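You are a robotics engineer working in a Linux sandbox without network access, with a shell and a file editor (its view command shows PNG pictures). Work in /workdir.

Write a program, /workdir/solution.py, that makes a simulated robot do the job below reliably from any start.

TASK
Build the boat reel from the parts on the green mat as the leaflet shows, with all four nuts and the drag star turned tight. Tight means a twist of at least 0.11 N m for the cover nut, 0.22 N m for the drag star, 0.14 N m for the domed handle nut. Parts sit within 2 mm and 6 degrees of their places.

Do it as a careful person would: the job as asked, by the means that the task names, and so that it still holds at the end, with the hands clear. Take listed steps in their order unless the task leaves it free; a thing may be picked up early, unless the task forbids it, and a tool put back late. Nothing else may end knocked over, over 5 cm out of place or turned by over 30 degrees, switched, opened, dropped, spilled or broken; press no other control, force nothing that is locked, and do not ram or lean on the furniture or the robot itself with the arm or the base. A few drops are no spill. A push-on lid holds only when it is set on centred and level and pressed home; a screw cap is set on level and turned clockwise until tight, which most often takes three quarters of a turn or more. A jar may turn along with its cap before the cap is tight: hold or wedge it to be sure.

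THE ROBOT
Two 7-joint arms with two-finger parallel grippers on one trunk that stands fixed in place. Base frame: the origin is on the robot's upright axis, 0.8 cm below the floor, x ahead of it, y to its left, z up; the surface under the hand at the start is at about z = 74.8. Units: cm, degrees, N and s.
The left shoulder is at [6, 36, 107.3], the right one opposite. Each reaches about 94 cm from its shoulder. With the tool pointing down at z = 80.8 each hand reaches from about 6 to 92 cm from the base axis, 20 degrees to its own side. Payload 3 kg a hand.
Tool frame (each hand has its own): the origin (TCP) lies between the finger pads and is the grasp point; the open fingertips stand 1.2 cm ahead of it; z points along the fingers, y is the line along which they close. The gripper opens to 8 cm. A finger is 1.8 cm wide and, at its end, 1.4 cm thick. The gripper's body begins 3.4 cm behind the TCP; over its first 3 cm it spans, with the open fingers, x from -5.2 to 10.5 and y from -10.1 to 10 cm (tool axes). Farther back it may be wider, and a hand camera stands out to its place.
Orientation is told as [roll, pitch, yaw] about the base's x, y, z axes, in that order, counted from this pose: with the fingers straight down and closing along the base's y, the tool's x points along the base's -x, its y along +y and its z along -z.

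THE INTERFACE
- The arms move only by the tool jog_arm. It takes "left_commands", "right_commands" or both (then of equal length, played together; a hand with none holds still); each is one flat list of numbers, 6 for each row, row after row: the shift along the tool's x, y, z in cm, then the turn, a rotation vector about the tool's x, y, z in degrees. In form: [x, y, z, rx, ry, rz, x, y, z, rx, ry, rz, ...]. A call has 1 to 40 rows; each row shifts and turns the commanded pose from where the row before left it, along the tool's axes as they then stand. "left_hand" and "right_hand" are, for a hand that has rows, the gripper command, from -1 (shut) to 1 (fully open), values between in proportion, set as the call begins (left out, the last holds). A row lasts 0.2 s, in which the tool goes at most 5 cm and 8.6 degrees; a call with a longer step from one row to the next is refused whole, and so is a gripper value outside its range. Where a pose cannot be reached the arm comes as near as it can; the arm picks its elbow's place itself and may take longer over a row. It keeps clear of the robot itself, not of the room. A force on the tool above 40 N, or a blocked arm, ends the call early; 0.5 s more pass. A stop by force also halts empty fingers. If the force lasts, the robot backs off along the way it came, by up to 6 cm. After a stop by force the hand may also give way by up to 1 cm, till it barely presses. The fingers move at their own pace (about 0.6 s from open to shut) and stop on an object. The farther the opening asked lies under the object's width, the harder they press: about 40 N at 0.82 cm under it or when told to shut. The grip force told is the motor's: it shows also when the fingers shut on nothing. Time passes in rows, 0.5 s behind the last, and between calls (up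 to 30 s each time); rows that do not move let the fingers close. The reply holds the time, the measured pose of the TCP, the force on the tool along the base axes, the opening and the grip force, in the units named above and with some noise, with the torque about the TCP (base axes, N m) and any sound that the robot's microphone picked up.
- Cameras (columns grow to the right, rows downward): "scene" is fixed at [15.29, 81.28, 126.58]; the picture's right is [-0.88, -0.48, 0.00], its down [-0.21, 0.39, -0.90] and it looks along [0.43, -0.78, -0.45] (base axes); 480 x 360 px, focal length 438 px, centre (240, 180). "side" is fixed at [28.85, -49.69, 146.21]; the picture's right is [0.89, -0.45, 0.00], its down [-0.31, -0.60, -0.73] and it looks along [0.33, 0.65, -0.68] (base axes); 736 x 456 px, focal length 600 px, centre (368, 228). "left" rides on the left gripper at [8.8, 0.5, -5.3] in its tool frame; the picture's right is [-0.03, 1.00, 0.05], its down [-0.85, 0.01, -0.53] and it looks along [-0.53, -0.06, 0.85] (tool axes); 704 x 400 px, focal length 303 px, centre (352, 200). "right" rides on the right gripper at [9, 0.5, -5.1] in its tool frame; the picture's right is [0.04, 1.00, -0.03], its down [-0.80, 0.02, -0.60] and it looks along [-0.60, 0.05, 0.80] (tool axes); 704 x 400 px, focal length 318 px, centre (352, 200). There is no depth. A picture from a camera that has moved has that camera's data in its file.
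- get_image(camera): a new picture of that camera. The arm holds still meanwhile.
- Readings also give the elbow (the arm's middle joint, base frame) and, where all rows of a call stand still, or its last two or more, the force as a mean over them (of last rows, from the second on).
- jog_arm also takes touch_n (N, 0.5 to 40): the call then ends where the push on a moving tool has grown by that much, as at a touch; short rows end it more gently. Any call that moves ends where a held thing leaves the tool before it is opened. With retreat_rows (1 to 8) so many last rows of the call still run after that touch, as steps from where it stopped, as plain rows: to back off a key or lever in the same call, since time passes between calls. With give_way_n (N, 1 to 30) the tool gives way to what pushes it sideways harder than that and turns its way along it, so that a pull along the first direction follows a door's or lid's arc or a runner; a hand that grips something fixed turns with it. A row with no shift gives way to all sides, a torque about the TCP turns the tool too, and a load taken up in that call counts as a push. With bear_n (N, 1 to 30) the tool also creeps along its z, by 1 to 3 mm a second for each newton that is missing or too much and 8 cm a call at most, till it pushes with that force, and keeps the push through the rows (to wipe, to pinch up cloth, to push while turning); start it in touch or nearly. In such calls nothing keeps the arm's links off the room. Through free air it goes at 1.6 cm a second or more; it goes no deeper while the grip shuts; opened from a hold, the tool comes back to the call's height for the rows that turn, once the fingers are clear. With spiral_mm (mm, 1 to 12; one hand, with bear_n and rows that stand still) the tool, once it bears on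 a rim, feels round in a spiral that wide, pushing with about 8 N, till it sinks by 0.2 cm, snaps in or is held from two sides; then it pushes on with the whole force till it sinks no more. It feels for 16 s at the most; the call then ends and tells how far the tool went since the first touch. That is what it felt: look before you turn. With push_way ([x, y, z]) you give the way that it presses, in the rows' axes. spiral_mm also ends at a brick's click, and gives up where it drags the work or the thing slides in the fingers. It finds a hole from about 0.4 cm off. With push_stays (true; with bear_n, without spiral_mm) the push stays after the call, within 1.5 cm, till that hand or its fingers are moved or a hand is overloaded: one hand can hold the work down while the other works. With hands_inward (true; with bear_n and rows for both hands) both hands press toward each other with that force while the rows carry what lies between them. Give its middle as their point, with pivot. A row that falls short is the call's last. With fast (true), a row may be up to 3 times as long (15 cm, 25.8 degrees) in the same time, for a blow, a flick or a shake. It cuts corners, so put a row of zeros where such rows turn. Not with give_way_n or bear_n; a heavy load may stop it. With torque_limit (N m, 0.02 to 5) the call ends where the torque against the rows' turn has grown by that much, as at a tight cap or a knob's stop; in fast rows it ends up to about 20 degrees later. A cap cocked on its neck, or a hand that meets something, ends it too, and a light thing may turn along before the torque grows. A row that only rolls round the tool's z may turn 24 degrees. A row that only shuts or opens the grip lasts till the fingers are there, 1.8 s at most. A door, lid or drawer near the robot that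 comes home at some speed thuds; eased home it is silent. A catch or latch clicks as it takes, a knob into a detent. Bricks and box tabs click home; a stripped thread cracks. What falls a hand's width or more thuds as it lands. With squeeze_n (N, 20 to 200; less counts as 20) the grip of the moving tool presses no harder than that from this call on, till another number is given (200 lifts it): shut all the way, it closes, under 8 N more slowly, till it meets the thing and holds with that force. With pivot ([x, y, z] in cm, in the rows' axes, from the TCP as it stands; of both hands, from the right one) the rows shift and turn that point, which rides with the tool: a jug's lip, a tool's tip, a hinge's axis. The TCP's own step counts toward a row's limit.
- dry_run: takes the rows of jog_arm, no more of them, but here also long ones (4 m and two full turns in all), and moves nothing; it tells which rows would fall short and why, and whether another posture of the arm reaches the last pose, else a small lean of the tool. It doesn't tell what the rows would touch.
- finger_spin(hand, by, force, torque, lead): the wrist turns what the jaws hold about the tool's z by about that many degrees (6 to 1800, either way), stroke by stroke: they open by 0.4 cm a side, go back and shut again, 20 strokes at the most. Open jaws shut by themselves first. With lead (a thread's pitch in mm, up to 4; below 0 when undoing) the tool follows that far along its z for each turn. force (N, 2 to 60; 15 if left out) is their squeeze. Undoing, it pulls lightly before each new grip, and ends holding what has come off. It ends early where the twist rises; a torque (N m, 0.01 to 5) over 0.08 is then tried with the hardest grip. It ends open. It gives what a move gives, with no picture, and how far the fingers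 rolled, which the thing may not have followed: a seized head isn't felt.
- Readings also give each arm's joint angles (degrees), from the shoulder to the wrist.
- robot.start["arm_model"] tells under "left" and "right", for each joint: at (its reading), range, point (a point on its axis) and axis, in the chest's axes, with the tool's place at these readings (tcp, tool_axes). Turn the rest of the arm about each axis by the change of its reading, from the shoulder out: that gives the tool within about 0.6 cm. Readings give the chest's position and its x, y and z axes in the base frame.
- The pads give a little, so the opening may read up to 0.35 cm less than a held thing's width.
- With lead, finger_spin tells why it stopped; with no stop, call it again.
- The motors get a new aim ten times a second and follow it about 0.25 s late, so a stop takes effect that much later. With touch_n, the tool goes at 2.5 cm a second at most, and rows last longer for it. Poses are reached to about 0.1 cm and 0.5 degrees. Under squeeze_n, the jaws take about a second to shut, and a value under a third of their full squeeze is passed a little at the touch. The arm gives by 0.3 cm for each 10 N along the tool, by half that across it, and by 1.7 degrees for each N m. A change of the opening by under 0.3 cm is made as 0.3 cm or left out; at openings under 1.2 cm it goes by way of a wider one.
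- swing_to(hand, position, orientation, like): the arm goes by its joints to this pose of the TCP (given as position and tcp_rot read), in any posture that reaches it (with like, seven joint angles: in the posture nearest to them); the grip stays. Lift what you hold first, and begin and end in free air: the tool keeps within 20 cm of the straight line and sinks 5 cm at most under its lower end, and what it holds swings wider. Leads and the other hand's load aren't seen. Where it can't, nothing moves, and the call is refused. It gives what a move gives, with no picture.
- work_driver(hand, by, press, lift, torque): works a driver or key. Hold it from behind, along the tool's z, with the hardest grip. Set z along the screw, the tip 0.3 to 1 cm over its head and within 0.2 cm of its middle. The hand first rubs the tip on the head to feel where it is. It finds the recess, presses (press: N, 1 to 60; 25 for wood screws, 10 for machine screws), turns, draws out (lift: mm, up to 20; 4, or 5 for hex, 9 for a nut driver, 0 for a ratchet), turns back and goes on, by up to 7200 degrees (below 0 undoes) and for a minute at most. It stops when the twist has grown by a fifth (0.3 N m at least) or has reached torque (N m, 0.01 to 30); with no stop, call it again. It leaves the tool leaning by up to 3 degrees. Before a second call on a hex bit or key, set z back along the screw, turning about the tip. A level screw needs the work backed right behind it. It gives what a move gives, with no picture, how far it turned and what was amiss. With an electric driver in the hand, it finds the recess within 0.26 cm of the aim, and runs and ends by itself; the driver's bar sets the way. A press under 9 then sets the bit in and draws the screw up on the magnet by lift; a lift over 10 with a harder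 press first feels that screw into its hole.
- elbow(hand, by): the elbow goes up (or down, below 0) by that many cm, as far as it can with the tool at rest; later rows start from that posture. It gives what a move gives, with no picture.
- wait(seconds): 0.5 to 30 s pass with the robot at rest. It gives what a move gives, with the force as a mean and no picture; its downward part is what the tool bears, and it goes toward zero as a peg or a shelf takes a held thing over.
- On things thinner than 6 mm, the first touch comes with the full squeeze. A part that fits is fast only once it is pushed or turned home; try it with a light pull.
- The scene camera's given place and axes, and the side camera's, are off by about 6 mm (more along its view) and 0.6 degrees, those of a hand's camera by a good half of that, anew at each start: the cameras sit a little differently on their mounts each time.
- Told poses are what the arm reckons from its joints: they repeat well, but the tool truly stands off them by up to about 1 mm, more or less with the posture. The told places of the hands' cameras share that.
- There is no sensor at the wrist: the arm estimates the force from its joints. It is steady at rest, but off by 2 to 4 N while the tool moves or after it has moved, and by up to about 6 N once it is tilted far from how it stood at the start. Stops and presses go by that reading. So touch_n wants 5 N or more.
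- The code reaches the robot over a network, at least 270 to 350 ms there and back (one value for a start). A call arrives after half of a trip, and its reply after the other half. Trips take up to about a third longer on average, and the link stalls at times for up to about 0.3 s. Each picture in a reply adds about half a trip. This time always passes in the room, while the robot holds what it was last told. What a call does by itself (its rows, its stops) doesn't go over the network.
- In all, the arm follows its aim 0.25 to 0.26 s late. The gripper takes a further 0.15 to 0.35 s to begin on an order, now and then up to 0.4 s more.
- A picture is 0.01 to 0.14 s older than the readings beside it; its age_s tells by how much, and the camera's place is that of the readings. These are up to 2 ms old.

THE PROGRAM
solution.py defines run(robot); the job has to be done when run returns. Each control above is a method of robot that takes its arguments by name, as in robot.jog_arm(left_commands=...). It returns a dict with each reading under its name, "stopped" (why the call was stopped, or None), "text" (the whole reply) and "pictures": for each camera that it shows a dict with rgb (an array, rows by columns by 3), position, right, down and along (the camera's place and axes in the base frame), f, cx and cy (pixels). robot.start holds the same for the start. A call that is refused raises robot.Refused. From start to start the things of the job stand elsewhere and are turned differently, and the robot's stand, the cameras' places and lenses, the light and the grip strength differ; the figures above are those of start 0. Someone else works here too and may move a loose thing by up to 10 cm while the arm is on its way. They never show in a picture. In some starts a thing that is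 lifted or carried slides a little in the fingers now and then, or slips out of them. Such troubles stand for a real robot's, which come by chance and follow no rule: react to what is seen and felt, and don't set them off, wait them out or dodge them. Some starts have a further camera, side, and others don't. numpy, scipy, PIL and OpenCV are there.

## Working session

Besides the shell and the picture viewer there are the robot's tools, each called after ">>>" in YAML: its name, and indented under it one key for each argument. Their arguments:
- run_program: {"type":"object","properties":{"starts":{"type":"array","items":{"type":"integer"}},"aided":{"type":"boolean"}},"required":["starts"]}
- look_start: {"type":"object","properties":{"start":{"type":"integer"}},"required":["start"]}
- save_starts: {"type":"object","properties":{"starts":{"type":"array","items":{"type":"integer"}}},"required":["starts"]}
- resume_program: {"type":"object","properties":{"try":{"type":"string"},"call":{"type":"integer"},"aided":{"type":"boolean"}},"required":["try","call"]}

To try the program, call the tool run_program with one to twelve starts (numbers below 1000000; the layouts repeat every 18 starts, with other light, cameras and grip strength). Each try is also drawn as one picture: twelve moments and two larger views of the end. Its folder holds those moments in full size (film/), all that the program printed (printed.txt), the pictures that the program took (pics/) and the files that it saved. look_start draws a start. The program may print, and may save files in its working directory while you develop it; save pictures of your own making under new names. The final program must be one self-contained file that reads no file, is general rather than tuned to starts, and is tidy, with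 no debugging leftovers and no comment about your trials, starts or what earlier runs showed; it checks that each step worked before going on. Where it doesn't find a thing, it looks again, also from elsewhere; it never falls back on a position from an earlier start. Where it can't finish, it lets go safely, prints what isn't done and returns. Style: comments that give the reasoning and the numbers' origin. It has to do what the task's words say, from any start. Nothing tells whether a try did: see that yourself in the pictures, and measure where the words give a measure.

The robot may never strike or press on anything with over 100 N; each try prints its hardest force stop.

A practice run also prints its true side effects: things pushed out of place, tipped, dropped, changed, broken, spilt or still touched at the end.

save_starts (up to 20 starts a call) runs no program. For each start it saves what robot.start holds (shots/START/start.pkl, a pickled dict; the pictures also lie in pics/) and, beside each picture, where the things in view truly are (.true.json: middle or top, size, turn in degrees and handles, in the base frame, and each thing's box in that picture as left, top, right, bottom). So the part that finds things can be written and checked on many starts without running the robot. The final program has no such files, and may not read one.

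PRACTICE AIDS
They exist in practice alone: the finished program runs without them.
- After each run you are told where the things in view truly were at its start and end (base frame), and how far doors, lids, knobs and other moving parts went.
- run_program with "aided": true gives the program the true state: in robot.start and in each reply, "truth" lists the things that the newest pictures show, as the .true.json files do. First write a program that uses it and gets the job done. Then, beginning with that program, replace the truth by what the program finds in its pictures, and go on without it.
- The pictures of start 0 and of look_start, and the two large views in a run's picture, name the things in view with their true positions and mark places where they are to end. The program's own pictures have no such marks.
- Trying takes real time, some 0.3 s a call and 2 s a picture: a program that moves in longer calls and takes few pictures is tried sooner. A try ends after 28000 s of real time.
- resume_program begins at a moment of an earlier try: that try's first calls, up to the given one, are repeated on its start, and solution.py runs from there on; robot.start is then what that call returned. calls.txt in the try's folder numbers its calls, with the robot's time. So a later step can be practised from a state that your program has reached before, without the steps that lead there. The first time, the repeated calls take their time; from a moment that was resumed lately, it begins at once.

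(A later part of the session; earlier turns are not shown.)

>>> run_program:
  starts: [178,179,180,181,182,183,184,186,187,188,189,203]

```text
start 178: the program ran to its end; ended at 2014 s after 669 calls; force stops 0; side effects: none; picture: runs/058_start178/film.png
truly, at the start (base frame, cm): red sealed bearing middle [52.3, -5.1, 75.3], turned 72.0 degrees; boat reel spool middle [61.1, -15.6, 78.5], turned -98.0 degrees; gear bridge middle [52.5, 25.8, 78.3], turned 89.0 degrees; pinion gear middle [45.8, 6.4, 75.6], turned -21.0 degrees; dark ratchet wheel middle [61.1, -24.4, 76.9], turned -77.0 degrees; brass drive gear middle [54.5, 12.7, 75.3], turned -20.0 degrees; carbon drag disc middle [53.7, -23.3, 76.8], turned -90.0 degrees; pressure plate middle [77.3, 0.6, 75.3], turned -13.0 degrees; gear cover middle [76.0, 25.9, 76.6], turned -21.0 degrees; white spacer sleeve middle [44.0, -23.1, 75.6], turned -2.0 degrees; twin grip handle middle [44.4, -10.7, 76.3], turned -136.0 degrees; cover nut middle [58.0, -5.6, 75.4], turned 17.0 degrees; cover nut middle [68.4, 20.6, 75.4], turned -165.0 degrees; cover nut middle [41.6, -17.7, 75.4], turned -38.0 degrees; drag star middle [51.2, 5.3, 75.3], turned 93.0 degrees; domed handle nut middle [51.0, -1.7, 75.5], turned 58.0 degrees
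truly, at the end (base frame, cm): red sealed bearing middle [65.5, 2.8, 77.6], turned 39.0 degrees; boat reel spool middle [65.5, 2.9, 80.7], turned -14.0 degrees; gear bridge middle [65.4, 2.9, 85.6], turned -99.0 degrees; pinion gear middle [65.5, 2.9, 83.3], turned 172.0 degrees; dark ratchet wheel middle [63.0, 3.3, 82.7], turned 41.0 degrees; brass drive gear middle [63.0, 3.2, 83.4], turned -46.0 degrees; carbon drag disc middle [63.0, 3.2, 84.0], turned -111.0 degrees; pressure plate middle [63.0, 3.2, 84.5], turned 83.0 degrees; gear cover middle [65.5, 2.8, 84.3], turned -99.0 degrees; white spacer sleeve middle [62.9, 3.3, 85.7], turned -169.0 degrees; twin grip handle middle [63.0, 3.2, 89.1], turned -99.0 degrees; cover nut middle [64.3, 6.7, 85.6], turned -92.0 degrees; cover nut middle [69.4, 2.2, 85.6], turned 171.0 degrees; cover nut middle [63.1, -0.5, 85.6], turned 37.0 degrees; drag star middle [63.2, 3.2, 87.0], turned -1.0 degrees; domed handle nut middle [63.0, 3.2, 89.0], turned 77.0 degrees
The reel is built.

start 179: the program ran to its end; ended at 1750 s after 620 calls; force stops 0; side effects: none; picture: runs/058_start179/film.png
truly, at the start (base frame, cm): red sealed bearing middle [50.8, -21.3, 74.0], turned 75.0 degrees; boat reel spool middle [51.7, -4.0, 77.0], turned 41.0 degrees; gear bridge middle [52.3, 18.2, 77.1], turned -68.0 degrees; pinion gear middle [67.9, -12.6, 74.2], turned 70.0 degrees; dark ratchet wheel middle [77.8, -28.4, 75.6], turned -84.0 degrees; brass drive gear middle [55.9, 6.5, 74.0], turned -121.0 degrees; carbon drag disc middle [70.2, -29.0, 75.6], turned 87.0 degrees; pressure plate middle [67.8, 10.3, 74.0], turned -140.0 degrees; gear cover middle [69.4, 18.6, 75.4], turned 57.0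 degrees; white spacer sleeve middle [79.5, -12.8, 74.3], turned -90.0 degrees; twin grip handle middle [52.3, -29.0, 75.0], turned -163.0 degrees; cover nut middle [50.8, -13.4, 74.1], turned 174.0 degrees; cover nut middle [45.3, 2.9, 74.1], turned 19.0 degrees; cover nut middle [76.7, 12.2, 74.1], turned 118.0 degrees; drag star middle [58.8, -14.0, 74.0], turned -83.0 degrees; domed handle nut middle [60.2, -20.4, 74.2], turned 35.0 degrees
truly, at the end (base frame, cm): red sealed bearing middle [67.5, -1.9, 76.3], turned -148.0 degrees; boat reel spool middle [67.5, -1.9, 79.6], turned 2.0 degrees; gear bridge middle [67.5, -1.8, 84.5], turned -90.0 degrees; pinion gear middle [67.6, -1.9, 82.2], turned 133.0 degrees; dark ratchet wheel middle [65.0, -1.8, 81.6], turned 15.0 degrees; brass drive gear middle [65.0, -1.8, 82.3], turned -14.0 degrees; carbon drag disc middle [65.0, -1.8, 82.9], turned -160.0 degrees; pressure plate middle [65.0, -1.8, 83.4], turned 178.0 degrees; gear cover middle [67.5, -1.8, 83.3], turned -90.0 degrees; white spacer sleeve middle [65.0, -1.8, 84.7], turned 147.0 degrees; twin grip handle middle [64.9, -1.8, 88.2], turned 89.0 degrees; cover nut middle [71.7, -1.8, 84.5], turned -116.0 degrees; cover nut middle [65.8, -5.6, 84.5], turned -27.0 degrees; cover nut middle [65.8, 1.9, 84.5], turned 40.0 degrees; drag star middle [64.9, -2.1, 86.1], turned -95.0 degrees; domed handle nut middle [65.0, -1.8, 88.0], turned 173.0 degrees
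The reel is built.

start 180: the program ran to its end; ended at 2033 s after 687 calls; force stops 0; side effects: none; picture: runs/058_start180/film.png
truly, at the start (base frame, cm): red sealed bearing middle [80.1, 13.3, 75.3], turned 154.0 degrees; boat reel spool middle [66.8, 32.7, 78.5], turned -80.0 degrees; gear bridge middle [41.9, 32.4, 78.5], turned 74.0 degrees; pinion gear middle [47.6, 15.3, 75.6], turned 95.0 degrees; dark ratchet wheel middle [77.2, -10.2, 77.0], turned -80.0 degrees; brass drive gear middle [46.5, 20.3, 75.3], turned 69.0 degrees; carbon drag disc middle [69.3, -11.6, 76.9], turned -80.0 degrees; pressure plate middle [58.5, -4.1, 75.3], turned -13.0 degrees; gear cover middle [63.9, 43.8, 76.7], turned -6.0 degrees; white spacer sleeve middle [76.7, 19.1, 75.7], turned -49.0 degrees; twin grip handle middle [57.0, 28.3, 76.3], turned 164.0 degrees; cover nut middle [46.9, -5.4, 75.4], turned -128.0 degrees; cover nut middle [55.2, 2.7, 75.4], turned 72.0 degrees; cover nut middle [53.8, 20.4, 75.4], turned 71.0 degrees; drag star middle [46.3, 8.8, 75.3], turned 173.0 degrees; domed handle nut middle [52.2, -14.0, 75.6], turned -11.0 degrees
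truly, at the end (base frame, cm): red sealed bearing middle [63.7, 14.1, 77.7], turned -167.0 degrees; boat reel spool middle [63.7, 14.1, 81.1], turned 170.0 degrees; gear bridge middle [63.7, 14.1, 86.2], turned -79.0 degrees; pinion gear middle [63.7, 14.1, 83.8], turned -71.0 degrees; dark ratchet wheel middle [61.1, 13.6, 83.2], turned -4.0 degrees; brass drive gear middle [61.2, 13.6, 83.9], turned 77.0 degrees; carbon drag disc middle [61.2, 13.6, 84.5], turned 28.0 degrees; pressure plate middle [61.2, 13.6, 85.0], turned 3.0 degrees; gear cover middle [63.7, 14.1, 84.9], turned -79.0 degrees; white spacer sleeve middle [61.1, 13.6, 86.3], turned -51.0 degrees; twin grip handle middle [61.1, 13.6, 90.0], turned 101.0 degrees; cover nut middle [62.6, 9.9, 86.2], turned 132.0 degrees; cover nut middle [61.2, 17.5, 86.2], turned 39.0 degrees; cover nut middle [67.9, 14.9, 86.2], turned 72.0 degrees; drag star middle [61.1, 13.8, 87.8], turned 106.0 degrees; domed handle nut middle [61.1, 13.6, 89.8], turned 71.0 degrees
The reel is built.

start 181: the program ran to its end; ended at 1852 s after 647 calls; force stops 0; side effects: none; picture: runs/058_start181/film.png
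truly, at the start (base frame, cm): red sealed bearing middle [78.5, 19.0, 75.3], turned 116.0 degrees; boat reel spool middle [80.5, -5.7, 78.5], turned -59.0 degrees; gear bridge middle [50.0, 27.4, 78.4], turned -68.0 degrees; pinion gear middle [52.4, 8.1, 75.5], turned -88.0 degrees; dark ratchet wheel middle [86.2, -12.6, 76.9], turned -59.0 degrees; brass drive gear middle [46.7, 7.1, 75.3], turned -118.0 degrees; carbon drag disc middle [79.6, -16.5, 76.8], turned -59.0 degrees; pressure plate middle [64.9, -21.0, 75.3], turned 151.0 degrees; gear cover middle [67.3, 37.6, 76.6], turned 83.0 degrees; white spacer sleeve middle [80.3, 10.6, 75.6], turned -106.0 degrees; twin grip handle middle [67.4, 21.9, 76.3], turned 52.0 degrees; cover nut middle [65.1, -13.1, 75.4], turned 112.0 degrees; cover nut middle [59.2, -1.5, 75.4], turned 28.0 degrees; cover nut middle [66.7, -5.0, 75.4], turned 174.0 degrees; drag star middle [55.0, 3.0, 75.3], turned -78.0 degrees; domed handle nut middle [72.8, 1.3, 75.5], turned -76.0 degrees
truly, at the end (base frame, cm): red sealed bearing middle [70.2, 8.3, 77.6], turned 165.0 degrees; boat reel spool middle [70.2, 8.3, 80.8], turned -126.0 degrees; gear bridge middle [70.2, 8.3, 85.7], turned -80.0 degrees; pinion gear middle [70.2, 8.3, 83.4], turned -5.0 degrees; dark ratchet wheel middle [67.7, 7.9, 82.8], turned -90.0 degrees; brass drive gear middle [67.7, 7.9, 83.5], turned -164.0 degrees; carbon drag disc middle [67.7, 7.9, 84.1], turned 64.0 degrees; pressure plate middle [67.7, 7.9, 84.6], turned -36.0 degrees; gear cover middle [70.2, 8.4, 84.5], turned -80.0 degrees; white spacer sleeve middle [67.7, 7.9, 85.8], turned 107.0 degrees; twin grip handle middle [67.7, 7.9, 89.3], turned -80.0 degrees; cover nut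 middle [69.2, 4.3, 85.7], turned 141.0 degrees; cover nut middle [67.8, 11.7, 85.7], turned -11.0 degrees; cover nut middle [74.3, 9.0, 85.7], turned 88.0 degrees; drag star middle [67.6, 7.7, 87.2], turned -134.0 degrees; domed handle nut middle [67.7, 7.9, 89.2], turned 14.0 degrees
The reel is built.

start 182: the program ran to its end; ended at 1874 s after 625 calls; force stops 0; side effects: none; picture: runs/058_start182/film.png
truly, at the start (base frame, cm): red sealed bearing middle [44.6, -9.0, 74.2], turned -155.0 degrees; boat reel spool middle [70.7, -9.1, 77.5], turned -90.0 degrees; gear bridge middle [42.8, 28.5, 77.3], turned -26.0 degrees; pinion gear middle [52.8, 24.5, 74.5], turned 57.0 degrees; dark ratchet wheel middle [72.2, -18.1, 75.9], turned 87.0 degrees; brass drive gear middle [52.2, 15.1, 74.2], turned -148.0 degrees; carbon drag disc middle [64.3, -18.0, 75.8], turned 101.0 degrees; pressure plate middle [51.0, 14.7, 75.1], turned 112.0 degrees; gear cover middle [66.2, 25.3, 75.6], turned 173.0 degrees; white spacer sleeve middle [75.0, -26.9, 74.6], turned -176.0 degrees; twin grip handle middle [50.4, 6.8, 75.2], turned -158.0 degrees; cover nut middle [41.7, 16.8, 74.3], turned 2.0 degrees; cover nut middle [48.8, 1.4, 74.3], turned -70.0 degrees; cover nut middle [76.5, 7.1, 74.3], turned 97.0 degrees; drag star middle [50.7, -11.1, 74.2], turned 65.0 degrees; domed handle nut middle [49.0, -18.4, 74.4], turned -74.0 degrees
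truly, at the end (base frame, cm): red sealed bearing middle [63.2, 6.3, 76.6], turned -83.0 degrees; boat reel spool middle [63.3, 6.3, 79.8], turned 38.0 degrees; gear bridge middle [63.2, 6.3, 84.9], turned -84.0 degrees; pinion gear middle [63.3, 6.3, 82.5], turned 56.0 degrees; dark ratchet wheel middle [60.7, 6.0, 81.9], turned 136.0 degrees; brass drive gear middle [60.7, 6.0, 82.6], turned -25.0 degrees; carbon drag disc middle [60.7, 6.0, 83.2], turned -142.0 degrees; pressure plate middle [60.7, 6.0, 83.7], turned 90.0 degrees; gear cover middle [63.2, 6.3, 83.6], turned -84.0 degrees; white spacer sleeve middle [60.6, 6.0, 85.0], turned -101.0 degrees; twin grip handle middle [60.7, 6.0, 88.6], turned -84.0 degrees; cover nut middle [67.4, 6.7, 84.9], turned 50.0 degrees; cover nut middle [61.0, 9.9, 84.9], turned 140.0 degrees; cover nut middle [61.8, 2.3, 84.9], turned -84.0 degrees; drag star middle [60.6, 6.2, 86.4], turned 108.0 degrees; domed handle nut middle [60.7, 6.0, 88.4], turned -30.0 degrees
The reel is built.

start 183: the program ran to its end; ended at 1776 s after 641 calls; force stops 0; side effects: none; picture: runs/058_start183/film.png
truly, at the start (base frame, cm): red sealed bearing middle [58.9, 17.6, 73.6], turned 10.0 degrees; boat reel spool middle [54.8, 5.2, 76.6], turned 123.0 degrees; gear bridge middle [46.4, 19.9, 76.7], turned 51.0 degrees; pinion gear middle [59.4, 12.5, 73.8], turned -115.0 degrees; dark ratchet wheel middle [67.7, -29.0, 75.2], turned -88.0 degrees; brass drive gear middle [41.4, -19.1, 73.6], turned -164.0 degrees; carbon drag disc middle [60.0, -29.3, 75.1], turned -88.0 degrees; pressure plate middle [67.7, 7.3, 73.5], turned -116.0 degrees; gear cover middle [68.6, 17.0, 74.9], turned -106.0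 degrees; white spacer sleeve middle [52.4, -9.6, 73.9], turned -73.0 degrees; twin grip handle middle [45.4, -6.3, 74.5], turned -113.0 degrees; cover nut middle [47.5, -16.5, 73.7], turned -67.0 degrees; cover nut middle [51.5, -24.8, 73.7], turned -65.0 degrees; cover nut middle [51.5, -3.1, 73.7], turned 62.0 degrees; drag star middle [70.4, -10.2, 73.6], turned -68.0 degrees; domed handle nut middle [46.7, -26.4, 73.8], turned 10.0 degrees
truly, at the end (base frame, cm): red sealed bearing middle [61.9, -1.6, 75.9], turned 21.0 degrees; boat reel spool middle [61.9, -1.6, 79.2], turned 59.0 degrees; gear bridge middle [61.9, -1.6, 84.2], turned -96.0 degrees; pinion gear middle [61.9, -1.6, 81.8], turned 136.0 degrees; dark ratchet wheel middle [59.3, -1.3, 81.3], turned 53.0 degrees; brass drive gear middle [59.4, -1.3, 81.9], turned 113.0 degrees; carbon drag disc middle [59.4, -1.3, 82.5], turned 28.0 degrees; pressure plate middle [59.3, -1.3, 83.0], turned -154.0 degrees; gear cover middle [61.9, -1.5, 82.9], turned -96.0 degrees; white spacer sleeve middle [59.4, -1.3, 84.3], turned -96.0 degrees; twin grip handle middle [59.3, -1.3, 87.9], turned -96.0 degrees; cover nut middle [66.1, -2.0, 84.2], turned 106.0 degrees; cover nut middle [59.8, -5.2, 84.2], turned -58.0 degrees; cover nut middle [60.5, 2.3, 84.2], turned -24.0 degrees; drag star middle [59.2, -1.5, 85.7], turned -129.0 degrees; domed handle nut middle [59.4, -1.3, 87.7], turned 125.0 degrees
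The reel is built.

start 184: the program ran to its end; ended at 1956 s after 670 calls; force stops 0; side effects: none; picture: runs/058_start184/film.png
truly, at the start (base frame, cm): red sealed bearing middle [75.6, 18.2, 73.6], turned -35.0 degrees; boat reel spool middle [74.3, 7.8, 76.8], turned -77.0 degrees; gear bridge middle [39.7, 40.1, 76.6], turned 67.0 degrees; pinion gear middle [53.2, 6.9, 73.9], turned -139.0 degrees; dark ratchet wheel middle [77.5, -0.4, 75.2], turned -79.0 degrees; brass drive gear middle [44.8, 25.2, 73.6], turned -78.0 degrees; carbon drag disc middle [70.3, -2.0, 75.1], turned 113.0 degrees; pressure plate middle [44.2, 17.1, 73.6], turned -40.0 degrees; gear cover middle [56.1, 40.5, 74.9], turned 93.0 degrees; white spacer sleeve middle [52.2, 24.9, 73.9], turned 104.0 degrees; twin grip handle middle [47.1, 3.4, 74.6], turned 2.0 degrees; cover nut middle [60.9, 7.4, 73.7], turned 147.0 degrees; cover nut middle [73.5, 24.9, 73.7], turned -91.0 degrees; cover nut middle [59.4, 29.0, 73.7], turned -78.0 degrees; drag star middle [52.2, 14.2, 73.6], turned -93.0 degrees; domed handle nut middle [55.5, -4.7, 73.8], turned 80.0 degrees
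truly, at the end (base frame, cm): red sealed bearing middle [61.4, 20.8, 75.9], turned 15.0 degrees; boat reel spool middle [61.4, 20.8, 79.0], turned 156.0 degrees; gear bridge middle [61.4, 20.8, 83.9], turned -78.0 degrees; pinion gear middle [61.4, 20.8, 81.6], turned 172.0 degrees; dark ratchet wheel middle [59.0, 20.3, 81.0], turned 52.0 degrees; brass drive gear middle [59.0, 20.3, 81.7], turned -114.0 degrees; carbon drag disc middle [59.0, 20.3, 82.3], turned 72.0 degrees; pressure plate middle [59.0, 20.3, 82.8], turned -16.0 degrees; gear cover middle [61.4, 20.8, 82.6], turned -79.0 degrees; white spacer sleeve middle [59.0, 20.3, 84.0], turned 149.0 degrees; twin grip handle middle [59.0, 20.3, 87.4], turned -79.0 degrees; cover nut middle [59.0, 24.1, 83.9], turned 142.0 degrees; cover nut middle [65.4, 21.6, 83.9], turned 157.0 degrees; cover nut middle [60.4, 16.9, 83.9], turned 122.0 degrees; drag star middle [59.0, 20.1, 85.3], turned -79.0 degrees; domed handle nut middle [59.0, 20.3, 87.3], turned -43.0 degrees
The reel is built.

start 186: the program ran to its end; ended at 3762 s after 1131 calls; force stops 0; side effects: boat nut1 on the floor; picture: runs/058_start186/film.png
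truly, at the start (base frame, cm): red sealed bearing middle [49.2, -18.8, 74.9], turned 112.0 degrees; boat reel spool middle [76.9, -29.0, 78.1], turned -120.0 degrees; gear bridge middle [60.9, 11.8, 78.0], turned -157.0 degrees; pinion gear middle [63.5, 0.1, 75.1], turned 121.0 degrees; dark ratchet wheel middle [73.5, -37.4, 76.5], turned -114.0 degrees; brass drive gear middle [56.2, -26.0, 74.9], turned 93.0 degrees; carbon drag disc middle [66.8, -33.3, 76.4], turned -134.0 degrees; pressure plate middle [55.6, -27.9, 75.6], turned -66.0 degrees; gear cover middle [86.0, 5.4, 76.2], turned 22.0 degrees; white spacer sleeve middle [47.8, -34.3, 75.2], turned -78.0 degrees; twin grip handle middle [59.8, -11.7, 75.8], turned -32.0 degrees; cover nut middle [68.4, -17.2, 75.0], turned 84.0 degrees; cover nut middle [81.8, -2.9, 75.0], turned -33.0 degrees; cover nut middle [62.4, -8.3, 75.0], turned -36.0 degrees; drag star middle [54.0, -2.4, 74.9], turned 107.0 degrees; domed handle nut middle [52.4, -33.4, 75.1], turned 170.0 degrees
truly, at the end (base frame, cm): red sealed bearing middle [72.8, -9.4, 77.2], turned 171.0 degrees; boat reel spool middle [72.8, -9.4, 80.4], turned -10.0 degrees; gear bridge middle [72.7, -9.4, 85.4], turned -102.0 degrees; pinion gear middle [72.8, -9.4, 83.1], turned 92.0 degrees; dark ratchet wheel middle [70.3, -8.9, 82.5], turned -27.0 degrees; brass drive gear middle [70.2, -8.9, 83.2], turned 175.0 degrees; carbon drag disc middle [70.2, -8.9, 83.8], turned 90.0 degrees; pressure plate middle [70.3, -8.9, 84.3], turned -165.0 degrees; gear cover middle [72.8, -9.4, 84.2], turned -101.0 degrees; white spacer sleeve middle [47.8, -34.3, 75.2], turned -78.0 degrees; twin grip handle middle [59.8, -11.7, 75.8], turned -32.0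 degrees; cover nut middle [76.9, -10.3, 85.4], turned -173.0 degrees; cover nut middle [13.8, -67.8, 1.0], turned -134.0 degrees; cover nut middle [71.8, -5.4, 85.4], turned 150.0 degrees; drag star middle [54.0, -2.4, 74.9], turned 107.0 degrees; domed handle nut middle [52.4, -33.4, 75.1], turned 170.0 degrees
Stopped: it was not found. Not done: cover nut, spacer sleeve, drag star, handle, handle nut

start 187: the program ran to its end; ended at 2236 s after 737 calls; force stops 0; side effects: none; picture: runs/058_start187/film.png
truly, at the start (base frame, cm): red sealed bearing middle [54.7, 1.4, 73.6], turned -90.0 degrees; boat reel spool middle [67.7, -14.0, 76.8], turned -68.0 degrees; gear bridge middle [50.9, 24.0, 76.7], turned -26.0 degrees; pinion gear middle [47.2, 13.2, 73.9], turned -175.0 degrees; dark ratchet wheel middle [72.3, -21.8, 75.3], turned -55.0 degrees; brass drive gear middle [51.4, 9.9, 73.6], turned 165.0 degrees; carbon drag disc middle [65.0, -24.5, 75.2], turned 103.0 degrees; pressure plate middle [74.8, 10.7, 73.6], turned -147.0 degrees; gear cover middle [70.8, 30.7, 75.0], turned -141.0 degrees; white spacer sleeve middle [75.8, 14.9, 74.0], turned -165.0 degrees; twin grip handle middle [45.9, -21.3, 74.6], turned 102.0 degrees; cover nut middle [46.8, -1.9, 73.7], turned -47.0 degrees; cover nut middle [43.5, -6.0, 73.7], turned 112.0 degrees; cover nut middle [63.2, 16.9, 73.7], turned -119.0 degrees; drag star middle [56.6, 14.0, 73.6], turned -117.0 degrees; domed handle nut middle [78.9, -0.3, 73.9], turned 8.0 degrees
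truly, at the end (base frame, cm): red sealed bearing middle [65.3, 2.2, 75.9], turned -20.0 degrees; boat reel spool middle [65.3, 2.2, 79.1], turned 48.0 degrees; gear bridge middle [65.2, 2.2, 84.1], turned -96.0 degrees; pinion gear middle [65.2, 2.2, 81.7], turned 31.0 degrees; dark ratchet wheel middle [62.7, 2.5, 81.2], turned 54.0 degrees; brass drive gear middle [62.7, 2.5, 81.9], turned -169.0 degrees; carbon drag disc middle [62.7, 2.5, 82.4], turned -141.0 degrees; gear cover middle [65.3, 2.2, 82.8], turned -97.0 degrees; white spacer sleeve middle [62.7, 2.5, 84.2], turned 175.0 degrees; twin grip handle middle [62.7, 2.5, 87.7], turned 83.0 degrees; cover nut middle [64.0, 6.1, 84.1], turned 94.0 degrees; cover nut middle [69.4, 1.7, 84.1], turned 126.0 degrees; cover nut middle [63.1, -1.3, 84.1], turned -122.0 degrees; drag star middle [62.5, 2.5, 85.6], turned 176.0 degrees; domed handle nut middle [62.7, 2.5, 87.6], turned -3.0 degrees; black sealed bearing middle [39.6, -56.4, 73.6], turned -97.0 degrees
The reel is built.

start 188: the program ran to its end; ended at 2075 s after 621 calls; force stops 0; side effects: none; picture: runs/058_start188/film.png
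truly, at the start (base frame, cm): red sealed bearing middle [48.4, 3.9, 74.0], turned -7.0 degrees; boat reel spool middle [81.7, -11.6, 77.3], turned -76.0 degrees; gear bridge middle [55.3, 33.9, 77.1], turned -67.0 degrees; pinion gear middle [58.8, -16.2, 74.2], turned 133.0 degrees; dark ratchet wheel middle [85.1, -20.1, 75.7], turned 86.0 degrees; brass drive gear middle [51.9, -13.6, 74.0], turned -133.0 degrees; carbon drag disc middle [77.6, -22.0, 75.6], turned -86.0 degrees; pressure plate middle [50.8, 15.4, 74.0], turned 155.0 degrees; gear cover middle [73.0, 25.6, 75.4], turned -129.0 degrees; white spacer sleeve middle [63.6, -8.3, 74.3], turned -74.0 degrees; twin grip handle middle [54.2, -3.6, 75.0], turned -54.0 degrees; cover nut middle [85.5, 2.4, 74.1], turned 131.0 degrees; cover nut middle [59.5, -22.9, 74.1], turned -3.0 degrees; cover nut middle [50.8, 18.0, 74.1], turned 108.0 degrees; drag star middle [84.3, 9.6, 74.0], turned -74.0 degrees; domed handle nut middle [55.7, 3.0, 74.2], turned 93.0 degrees
truly, at the end (base frame, cm): red sealed bearing middle [70.7, 4.5, 76.3], turned 145.0 degrees; boat reel spool middle [70.7, 4.5, 79.6], turned -139.0 degrees; gear bridge middle [70.7, 4.5, 84.7], turned -85.0 degrees; pinion gear middle [70.7, 4.5, 82.3], turned 61.0 degrees; dark ratchet wheel middle [68.2, 4.3, 81.7], turned 55.0 degrees; brass drive gear middle [68.2, 4.3, 82.4], turned -10.0 degrees; carbon drag disc middle [68.2, 4.3, 83.0], turned 32.0 degrees; pressure plate middle [68.1, 4.3, 83.5], turned -112.0 degrees; gear cover middle [70.7, 4.5, 83.4], turned -85.0 degrees; white spacer sleeve middle [68.1, 4.3, 84.8], turned 69.0 degrees; twin grip handle middle [54.2, -3.6, 75.0], turned -54.0 degrees; cover nut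 middle [69.3, 0.5, 84.7], turned -90.0 degrees; cover nut middle [74.9, 4.9, 84.7], turned 17.0 degrees; cover nut middle [68.6, 8.1, 84.7], turned 39.0 degrees; drag star middle [83.9, 9.5, 74.0], turned -75.0 degrees; domed handle nut middle [55.7, 3.0, 74.2], turned 93.0 degrees
Stopped: no hand can get at it. Not done: drag star, handle, handle nut

start 189: the program ran to its end; ended at 1882 s after 675 calls; force stops 0; side effects: none; picture: runs/058_start189/film.png
truly, at the start (base frame, cm): red sealed bearing middle [53.7, -19.4, 73.6], turned -145.0 degrees; boat reel spool middle [67.7, -29.2, 76.7], turned -95.0 degrees; gear bridge middle [50.0, 17.7, 76.6], turned -178.0 degrees; pinion gear middle [50.7, -8.5, 73.8], turned -89.0 degrees; dark ratchet wheel middle [68.2, -37.8, 75.2], turned -109.0 degrees; brass drive gear middle [46.8, 8.7, 73.6], turned -12.0 degrees; carbon drag disc middle [60.9, -37.2, 75.1], turned 90.0 degrees; pressure plate middle [56.9, -6.7, 74.0], turned 153.0 degrees; gear cover middle [73.8, 5.5, 74.9], turned -104.0 degrees; white spacer sleeve middle [72.1, -11.6, 73.9], turned 173.0 degrees; twin grip handle middle [77.0, -15.2, 74.5], turned -75.0 degrees; cover nut middle [45.7, -23.9, 73.7], turned 177.0 degrees; cover nut middle [42.0, -10.2, 73.7], turned 112.0 degrees; cover nut middle [40.9, -13.3, 73.7], turned -52.0 degrees; drag star middle [47.8, -37.6, 73.6], turned 143.0 degrees; domed handle nut middle [45.8, -19.0, 73.8], turned 26.0 degrees
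truly, at the end (base frame, cm): red sealed bearing middle [62.1, -12.4, 75.8], turned -106.0 degrees; boat reel spool middle [62.1, -12.4, 78.9], turned 9.0 degrees; gear bridge middle [62.1, -12.4, 83.7], turned -98.0 degrees; pinion gear middle [62.1, -12.4, 81.5], turned -170.0 degrees; dark ratchet wheel middle [59.7, -12.1, 80.9], turned 41.0 degrees; brass drive gear middle [59.6, -12.1, 81.6], turned -103.0 degrees; carbon drag disc middle [59.7, -12.1, 82.2], turned -150.0 degrees; pressure plate middle [59.7, -12.1, 82.7], turned 80.0 degrees; gear cover middle [62.1, -12.4, 82.5], turned -98.0 degrees; twin grip handle middle [59.2, 4.6, 74.5], turned 99.0 degrees; cover nut middle [66.1, -13.0, 83.7], turned -150.0 degrees; cover nut middle [59.9, -15.8, 83.7], turned 16.0 degrees; cover nut middle [61.0, -8.5, 83.7], turned -17.0 degrees; drag star middle [37.6, -36.8, 73.6], turned 75.0 degrees; domed handle nut middle [45.8, -19.0, 73.8], turned 26.0 degrees; blue supply spool middle [37.4, -59.2, 74.7], turned -98.0 degrees
Stopped: the fingers did not close on it. Not done: drag star, handle, handle nut

start 203: the program ran to its end; ended at 1848 s after 658 calls; force stops 0; side effects: none; picture: runs/058_start203/film.png
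truly, at the start (base frame, cm): red sealed bearing middle [38.5, 11.7, 75.3], turned 36.0 degrees; boat reel spool middle [70.2, -6.1, 78.5], turned -88.0 degrees; gear bridge middle [37.1, 31.5, 78.4], turned -46.0 degrees; pinion gear middle [44.3, -19.3, 75.5], turned -47.0 degrees; dark ratchet wheel middle [71.9, -14.8, 76.9], turned -109.0 degrees; brass drive gear middle [37.9, -9.0, 75.3], turned 18.0 degrees; carbon drag disc middle [64.2, -15.0, 76.8], turned 101.0 degrees; pressure plate middle [48.3, -15.0, 75.2], turned 110.0 degrees; gear cover middle [55.2, 27.7, 76.6], turned -52.0 degrees; white spacer sleeve middle [46.7, 30.0, 75.6], turned -92.0 degrees; twin grip handle middle [51.0, 1.3, 76.2], turned -50.0 degrees; cover nut middle [35.8, 3.9, 75.4], turned 105.0 degrees; cover nut middle [76.0, -21.0, 75.4], turned 50.0 degrees; cover nut middle [65.8, 16.1, 75.4], turned 92.0 degrees; drag star middle [39.9, 2.7, 75.3], turned -161.0 degrees; domed handle nut middle [46.2, -6.0, 75.5], turned -40.0 degrees
truly, at the end (base frame, cm): red sealed bearing middle [57.5, 10.7, 77.6], turned -18.0 degrees; boat reel spool middle [57.5, 10.7, 80.8], turned 35.0 degrees; gear bridge middle [57.4, 10.7, 85.7], turned -86.0 degrees; pinion gear middle [57.4, 10.7, 83.4], turned -50.0 degrees; dark ratchet wheel middle [54.9, 10.5, 82.8], turned -71.0 degrees; brass drive gear middle [55.0, 10.5, 83.5], turned 114.0 degrees; carbon drag disc middle [55.0, 10.6, 84.1], turned -162.0 degrees; pressure plate middle [54.9, 10.5, 84.6], turned 20.0 degrees; gear cover middle [57.5, 10.7, 84.5], turned -86.0 degrees; white spacer sleeve middle [54.9, 10.5, 85.8], turned 39.0 degrees; twin grip handle middle [51.0, 1.3, 76.2], turned -50.0 degrees; cover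 nut middle [55.5, 14.3, 85.7], turned 30.0 degrees; cover nut middle [56.0, 6.8, 85.7], turned 61.0 degrees; cover nut middle [61.6, 10.9, 85.7], turned -27.0 degrees; drag star middle [55.2, 10.5, 87.2], turned 2.0 degrees; domed handle nut middle [56.2, -9.8, 75.5], turned 179.0 degrees
Stopped: no hand can get at it. Not done: handle, handle nut
```

```bash
cd /workdir; cp solution.py dev/solution_058.py; cp -r src src_058; sed -n 1,60p src/60_parts.py; cat src/70_plan.py
```

```text
# ---------------------------------------------------------------- the parts and their places

SEAT_YAWS = {BRIDGE: [0], COVER: [0], HANDLE: [-90, 90]}  # the handle's slot fits the flats of the shaft
SEATED = 0.3  # heights are known to about 0.15 cm, and what could stop a part short is at least 0.4 cm higher


class Part:
    """One part of the kit. seat: its place in the frame's axes. entry: the height in those axes at
    which its foot first meets what guides it."""

    def __init__(self, kind, at, z, entry, thread=None):
        self.kind, self.seat, self.entry, self.thread = kind, np.array([*at, z]), entry, thread
        self.body = None  # where it is; None while that is not known, or while it is held
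        self.inspected = None  # the body as a close look last showed it
        self.last_seen = None
        self.searches = 0  # how often it has been searched for in vain
        self.margin = 0.12  # the room that the hand's model has to keep at it
        self.blocked = []  # tool poses that met something unknown on the way down to it
        self.done = False

    def release(self, tips):
        """The height to which the hand lowers it. Over the drive shaft the palm would meet the shaft's tip
        with the fingertips at 10.4, so a ring is let go well down the shaft and slides the rest."""
        if self.thread:
            return self.thread.start
        return max(self.seat[2], 10.95 - tips) if tuple(self.seat[:2]) == SHAFT else self.seat[2]

    def come_nearer(self):
        """Lets the hand, which comes down by feel, come nearer to other things."""
        self.margin = max(self.margin - 0.15, -0.2)

    def out_of_reach(self):
        """Has it looked for anew, and tried with less room."""
        if self.body:
            self.body, self.last_seen = None, self.body.pose.p
            self.come_nearer()

    def pose_on(self, frame, yaw, z):
        return Pose(frame.point([*self.seat[:2], z]), frame.pose.R @ about_z(yaw))

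    def seated(self, frame, yaw):
        return Body(self.kind.shape, self.pose_on(frame, yaw, self.seat[2]), frame.scale)


class Thread:
    """start: height at which it takes. pitch in cm. torque: the twist that counts as tight, in N m."""

    def __init__(self, start, pitch, torque):
        self.start, self.pitch, self.torque = start, pitch, torque


def kit():
    """The parts in the leaflet's order. Each seat's height is the sum of what lies under it."""
    middle, post_tips, shaft_tip = (0, 0), 11.5, 15.0
    return [Part(BEARING, middle, 2.35, 2.72), Part(SPOOL, middle, 2.55, 3.35), Part(BRIDGE, middle, 7.6, post_tips),
            Part(RATCHET, SHAFT, 8.0, shaft_tip), Part(PINION, middle, 8.0, 9.65), Part(GEAR, SHAFT, 8.4, shaft_tip),
            Part(DISC, SHAFT, 9.4, shaft_tip), Part(PLATE, SHAFT, 9.6, shaft_tip), Part(COVER, middle, 8.0, shaft_tip),
            *(Part(NUT, post, 10.6, post_tips, Thread(11.1, 0.08, 0.11)) for post in POSTS),
            Part(SLEEVE, SHAFT, 10.5, shaft_tip), Part(STAR, SHAFT, 12.2, shaft_tip, Thread(12.65, 0.1, 0.22)),
            Part(HANDLE, SHAFT, 13.4, shaft_tip), Part(CAP, SHAFT, 14.0, shaft_tip, Thread(14.5, 0.08, 0.14))]
# ---------------------------------------------------------------- choosing the grip

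ENTER, LEAVE = 1.3, 0.8  # how much wider than the part the fingers are as they come and as they go
ANY_YAW = np.arange(2.5, 360, 5)


class Grip:
    """A hold at a yaw and a tilt of the hand. With `rake` 1 or -1 the wide open hand comes down off
    to that side along its closing line, so that one finger draws the part in, with the front of its pad."""

    def __init__(self, hold, scale, yaw, tilt, rake=0):
        self.hold, self.tilt, self.width = hold, tilt, hold.width * scale
        self.rake = rake * (7.9 - ENTER - self.width) / 2
        self.opening = self.width + ENTER + 2 * abs(self.rake)
        # Fingertips' lowest edge.
        self.under = TIP * math.cos(math.radians(tilt)) + 0.9 * abs(math.sin(math.radians(tilt)))
        short = TIP * math.sin(math.radians(tilt)) * heading(yaw) * abs(rake)
        self.pose = Pose(np.array([*hold.at, hold.tips]) * scale + self.under * UP + short, tool_axes(yaw, tilt))
        self.rest = Pose()  # how the part stands over the mat when it is let go there

    def tool_at(self, body, level):
        """Where the open hand stands to take the body."""
        tool = body.pose * self.pose * Pose((0, self.rake, 0))
        return tool.moved(max(0, level + self.under - tool.p[2]) * UP)

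    def closed_on(self, opening):
        """Whether fingers that stop at this opening have closed on the part."""
        return abs(opening - self.width + 0.05) < 0.35

    def overturned(self, height):
        """Makes this the grip for the same part lying on its head."""
        self.rest = Pose(height * UP, turn([180, 0, 0]))
        self.pose = self.rest * self.pose
        return self


class RightingGrip(Grip):
    """A grip at a point of a part that has fallen over. On its way the hand makes the turn `by`: far enough for
    the part to settle on its foot, or from its head onto its side."""

    def __init__(self, body, width, point, floor, yaw, tilt, by, rake):
        super().__init__(Hold(width, 0), body.scale, 0, tilt, rake)
        self.pose = body.pose.inverse() * Pose([*point[:2], max(point[2] + 0.4, floor + 0.1 + self.under)],
                                               tool_axes(yaw, tilt))
        rest = Pose(R=by @ body.pose.R)
        tool = rest * self.pose
        points = np.vstack([body.at(rest).skin, tool(finger_points(self.width)), tool(HOUSING) - 0.7 * UP])
        self.rest = rest.moved(-points[:, 2].min() * UP)

    def closed_on(self, opening):
        return 0.6 < opening < self.width + 0.5  # the pads may turn it to where it is narrower


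class Move:
    """How a part is carried: by which arm, from which of its like poses, in which grip, and at which
    yaw against the frame it is set down, on its seat or on a spot of the mat. stroke: how far the hand can
    turn clockwise from there."""

    def __init__(self, part, arm, body, grip, yaw=0, spot=None, stroke=0, cost=0):
        self.part, self.arm, self.body, self.grip = part, arm, body, grip
        self.yaw, self.spot, self.stroke, self.cost = yaw, spot, stroke, cost
        self.gripped = False

    def tool_for(self, frame, z):
        """Where the hand has to stand for the held part's foot to be at that height over its place."""
        return self.part.pose_on(frame, self.yaw, z) * self.arm.load.pose.inverse()

    def height(self, frame):
        """The height of the held part's foot, in the frame's axes."""
        return frame.local((self.arm.pose * self.arm.load.pose).p)[2]


def way_up(tool):
    """The direction nearest to straight up in which the pads slide along a part, not into it."""
    return unit(UP - tool.R[:, 1] * tool.R[2, 1])


def pose_costs(bench, part, tool, openings):
    """For each arm, how unwelcome this pose of the hand at the part is; infinite if it won't do."""
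    strain = np.array([max(arm.strain(tool), arm.strain(tool.moved(8 * UP))) for arm in bench.arms])
    housing, fingers = tool(HOUSING), tool(np.vstack([finger_points(opening) for opening in spaced(*openings, 2.5)]))
    gap = min(bench.gap(np.vstack([housing, fingers]), [part]), housing[:, 2].min() - bench.level - 0.5)
    if gap < part.margin or fingers[:, 2].min() < bench.level - 0.25:
        return strain + np.inf
    for i in np.flatnonzero((strain < np.inf) & (tool.tilt < 175 or tool.p[2] < bench.level + 7)):
        room = bench.wrist_gap(bench.arms[i], tool)
        strain[i] += 2 * max(0, FAR - room) ** 2 if room > 0.5 + part.margin else np.inf
    # What is not bare mat may be a board or a neighbour's thing: better not to come down on it.
    low, tips = housing[housing[:, 2] < bench.level + 12], fingers[fingers[:, 2] < bench.level + 1.5]
    overhang = max(0, bench.ground.beside(low).max() - 1) if len(low) else 0
    covered = (bench.ground.free(tips) < 0.3).mean() if len(tips) else 0
    clash = bench.ground.clash(np.vstack([low, fingers])) if overhang else 0
    hidden = max(0, 0.8 - bench.gap(tool(SIGHT), [part]))
    return (strain + 2 * max(0, 1.5 - gap) ** 3 + 0.3 * overhang + 7 * math.sqrt(clash)
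            + 4 * math.sqrt(covered) + 6 * hidden)


def can_come_down(bench, part, tool, opening):
    """Whether nothing known overhangs this pose of the hand."""
    points = tool(np.vstack([HOUSING, finger_points(opening)])) + 2.5 * way_up(tool)
    return all(bench.gap(points + rise * UP, [part]) > part.margin + rise / 10 for rise in (0, 2, 4, 6.5))


def stroke_options(bench, part, grip):
    """For each arm the (cost, yaw, stroke) of the longest free clockwise turn of a screwed part."""
    tools = [[part.pose_on(bench.frame, yaw, z) * grip.pose for z in (part.seat[2], part.thread.start)]
             for yaw in ANY_YAW]
    costs = np.array([np.max([pose_costs(bench, part, tool, (grip.width, grip.width + LEAVE)) for tool in pair], axis=0)
                      for pair in tools])
    options = []
    for arm, own in zip(bench.arms, costs.T):
        clockwise = sorted(range(len(tools)), key=lambda i: -arm.side * arm.posture(tools[i][0])[2])
        runs = [list(run) for free, run in itertools.groupby(clockwise, lambda i: own[i] < np.inf) if free]
        run = max(runs, key=len, default=[0])
        run = run[max(0, len(run) - 53) // 2:][:53]  # 260 degrees are enough
        stroke = 5 * (len(run) - 1)
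        cost = 600 / stroke + abs(grip.tilt) / 3 if stroke >= 40 + (part.kind.period or 0) else np.inf
        options.append((cost, ANY_YAW[run[0]], stroke))
    return options


def endings(bench, part, grip, spot):
    """For each arm the best (cost, yaw, stroke) for setting the part down in this grip."""
    if spot is None and part.thread:
        return stroke_options(bench, part, grip)
    if spot is None:
        yaws = SEAT_YAWS.get(part.kind, ANY_YAW)
        poses = [part.pose_on(bench.frame, yaw, part.release(grip.hold.tips)) for yaw in yaws]
    else:  # the handle is laid pointing at the reel, so that the hand can later stand across it
        pointing = part.kind is HANDLE and not isinstance(grip, RightingGrip)
        yaws = azimuth(bench.frame.local(spot)) + (np.array([0, 180]) if pointing else ANY_YAW[::4])
        poses = [Pose(spot, bench.frame.pose.R @ about_z(yaw)) * grip.rest for yaw in yaws]
    costs = np.array([pose_costs(bench, part, pose * grip.pose, (grip.width, grip.width + LEAVE)) for pose in poses])
    return [(own.min(), yaws[own.argmin()], 0) for own in costs.T]


def righting_grips(bench, part):
    """Yields (cost, grip) for the ways to raise a part that has fallen over, then for those that only move it to
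    where that can be done."""
    kind, body, hold, offers = part.kind, part.body, part.kind.holds[-1], []
    axis, lean, foot = body.pose.R[:, 2], body.pose.tilt, body.skin[:, 2].min()
    way, on_head = azimuth(axis), lean > (105 if kind is SPOOL else 120)
    floor = bench.level if foot < bench.level + 0.35 else foot + 0.2
    # Then only its shaft's short end is free.
    height = 0.3 if kind is SPOOL and on_head else (hold.tips + kind.height) / 2 - 0.1
    tilts = (0, 12, -12, -20, 24, 38, 46)
    if kind is HANDLE and on_head:  # taken by its hub and let go leaning, it falls on its side
        for tilt, end, side in itertools.product(tilts, (-1, 1), (150, 210)):
            by = turn([side, 0, 0]) @ body.pose.R.T
            offers.append((abs(tilt) / 12, 1.6, body.point(0.3 * UP), azimuth(end * body.pose.R[:, 0]), tilt, by, 0))
    else:
        # Held 1.1 cm or more above its foot, a raised part meets the mat before the fingertips do;
        # from a drop it would topple.
        point = body.point([*hold.at, height if on_head else max(height, 1.1)])
        ways = range(0, 360, 20) if lean > 170 else [way, way + 180] if kind.falls == [90] else [way]
        # Beyond these the hand meets the table.
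        for tilt, end in itertools.permutations((-23, -14, -4, 8, 20, 30, 39, 47), 2):
            short = abs(lean - 90 * on_head - abs(end - tilt))
            if short < (22 if on_head else 32):  # a part that leans by less than 40 degrees falls back on its foot
                for yaw in np.add(ways, 180 * (end > tilt)):
                    offers.append((short / 2 - 8, hold.width, point, yaw, tilt,
                                   tool_axes(yaw, end) @ tool_axes(yaw, tilt).T, 0))
        point, rakes = (body.middle, (0, 1, -1)) if kind.small else (body.point([*hold.at, height]), [0])
        for askew in range(0, 360, 15):
            width = np.ptp(body.skin @ heading(way + askew + 90)) / body.scale if kind.small else hold.width
            corners = abs(math.sin(math.radians(2 * askew))) * (lean < 170)
            for tilt, off, rake in itertools.product(tilts, (0, 0.45, -0.45, 0.9, -0.9), rakes):
                cost = 18 + abs(tilt) / 12 + 9 * off ** 2 + 8 * abs(rake) + 5 * corners
                offers.append((cost, width, point + off * heading(way + askew), way + askew, tilt, np.eye(3), rake))
    for cost, width, point, *how in sorted(offers, key=lambda offer: offer[0]):
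        for out in (0, 0.3, 0.6, 0.9) if kind is SPOOL else [0]:  # along its shaft, till the fingers clear its flange
            grip = RightingGrip(body, width, point + axis * (-out if on_head else out), floor, *how)
            if body.gap((body.pose * grip.pose)(finger_points(grip.width + 0.5))) > 0.1:
                yield cost + 3 * out, grip
                break


def grips(bench, part, aside):
    """(cost, grip, yaws of the part's like poses) for the ways to take it, the plainest first."""
    kind, scale, fallen, found = part.kind, part.body.scale, part.body.shape is part.kind.fallen, []
    if fallen and not kind.flat:
        return ((cost, grip, [0]) for cost, grip in righting_grips(bench, part))
    for hold in kind.holds[-1:] if fallen else kind.holds if aside else kind.holds[:1]:
        if hold.closing or kind.period in (180, 360):
            likes, closing = range(0, 360, kind.period), hold.closing or range(0, 360, 10)
        else:  # a round part has a like pose for each way that the hand may come
            likes, closing = range(0, 360, kind.period or 10), [0]
        rakes = (0, 1, -1) if aside and kind.radius < 2 and not hold.sink else [0]
        for tilt, yaw, rake in itertools.product((0, 6, -6, 12, -12, 18, -18, 24, 30, 38, 46), closing, rakes):
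            # A tilt leaves less of the pads on the part; one below 0 also lowers the camera toward its level.
            cost = max(tilt / 12, -tilt / 6) ** 1.5 + 5 * abs(rake) + 2 * (hold is not kind.holds[0])
            grip = Grip(hold, scale, yaw, tilt, rake)
            if aside or tilt == 0 or kind is not BEARING:  # the bearing needs a straight push
                found.append((cost, grip.overturned(kind.height * scale) if fallen else grip, likes))
    return sorted(found, key=lambda f: f[0])


def repetition(tool, blocked):
    """A cost for coming the way that was blocked before. One stop may have been noise; two are not."""
    alike = sum(abs(tool.R[:, 1] @ old.R[:, 1]) ** 4 + max(0, tool.R[:, 0] @ old.R[:, 0]) for old in blocked)
    return 3 * alike + 40 * (sum(norm(rotvec_of(tool.R @ old.R.T)) < 12 for old in blocked) > 1)


def plan(bench, part, spot=None):
    """The best Move that takes the part to its seat, or to a spot on the mat; None if there is none."""
    best, move = np.inf, None
    for grip_cost, grip, likes in grips(bench, part, spot is not None):
        if grip_cost >= best:
            break
        ends = None
        for like in likes:
            body = part.body.at(part.body.pose * Pose(R=about_z(like)))
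            tool = grip.tool_at(body, bench.level)
            costs = grip_cost + pose_costs(bench, part, tool, (grip.width, grip.opening))
            costs += repetition(tool, part.blocked)
            if (costs.min() >= best or body.gap(tool(HOUSING)) < 0.3
                    or not can_come_down(bench, part, tool, grip.opening)):
                continue
            ends = ends or endings(bench, part, grip, spot)
            for arm, cost, (end_cost, end_yaw, stroke) in zip(bench.arms, costs, ends):
                cost += end_cost + 0.5 * (arm is not bench.active)
                if cost < best:
                    best, move = cost, Move(part, arm, body, grip, end_yaw, spot, stroke, cost)
    return move


def cost_ahead(bench, part, body):
    """What it will cost to fit the part from that pose, once the parts before it are on the reel."""
    future, index = copy.copy(bench), bench.parts.index(part)
    future.parts = [copy.copy(each) for each in bench.parts]
    for earlier in future.parts[:index]:
        earlier.body = earlier.seated(bench.frame, SEAT_YAWS.get(earlier.kind, ANY_YAW)[0])
    future.parts[index].body = body
    move = plan(future, future.parts[index])
    return move.cost if move else np.inf


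def free_spots(bench, part):
    """Places on the bare mat with room for the part and the fingers, which both hands reach; the best first."""
    spots = []
    for spot in bench.ground.points[::8, ::8][bench.ground.room[::8, ::8] > part.kind.radius + 1]:
        room = min(bench.ground.free(spot), *(norm((body.skin - spot)[:, :2]).min() for body in bench.bodies([part])))
        reach = max(norm((spot - arm.shoulder)[:2]) for arm in bench.arms)
        if room > part.kind.radius + 1:
            near_frame = max(0, 15 - norm(spot - bench.frame.pose.p))
            spots.append((0.3 * max(0, reach - 72) + 0.3 * near_frame - min(room - part.kind.radius, 5),
                          len(spots), spot))
    best = []
    for *_, spot in sorted(spots):
        if len(best) < 4 and all(norm(spot - other) > 3.5 for other in best):
            best.append(spot)
    return best


def in_the_way(bench, part):
    """A loose part that lies on this one or leans over it."""
    lifted = np.vstack([part.body.skin + rise * UP for rise in (0.5, 0.7, 0.9, 1.1, 1.5, 2.0)])
    return next((other for other in bench.parts if other is not part and other.body and not other.done
                 and other.body.gap(lifted) < -0.06 and other.body.middle[2] > part.body.middle[2] + 0.3), None)
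```

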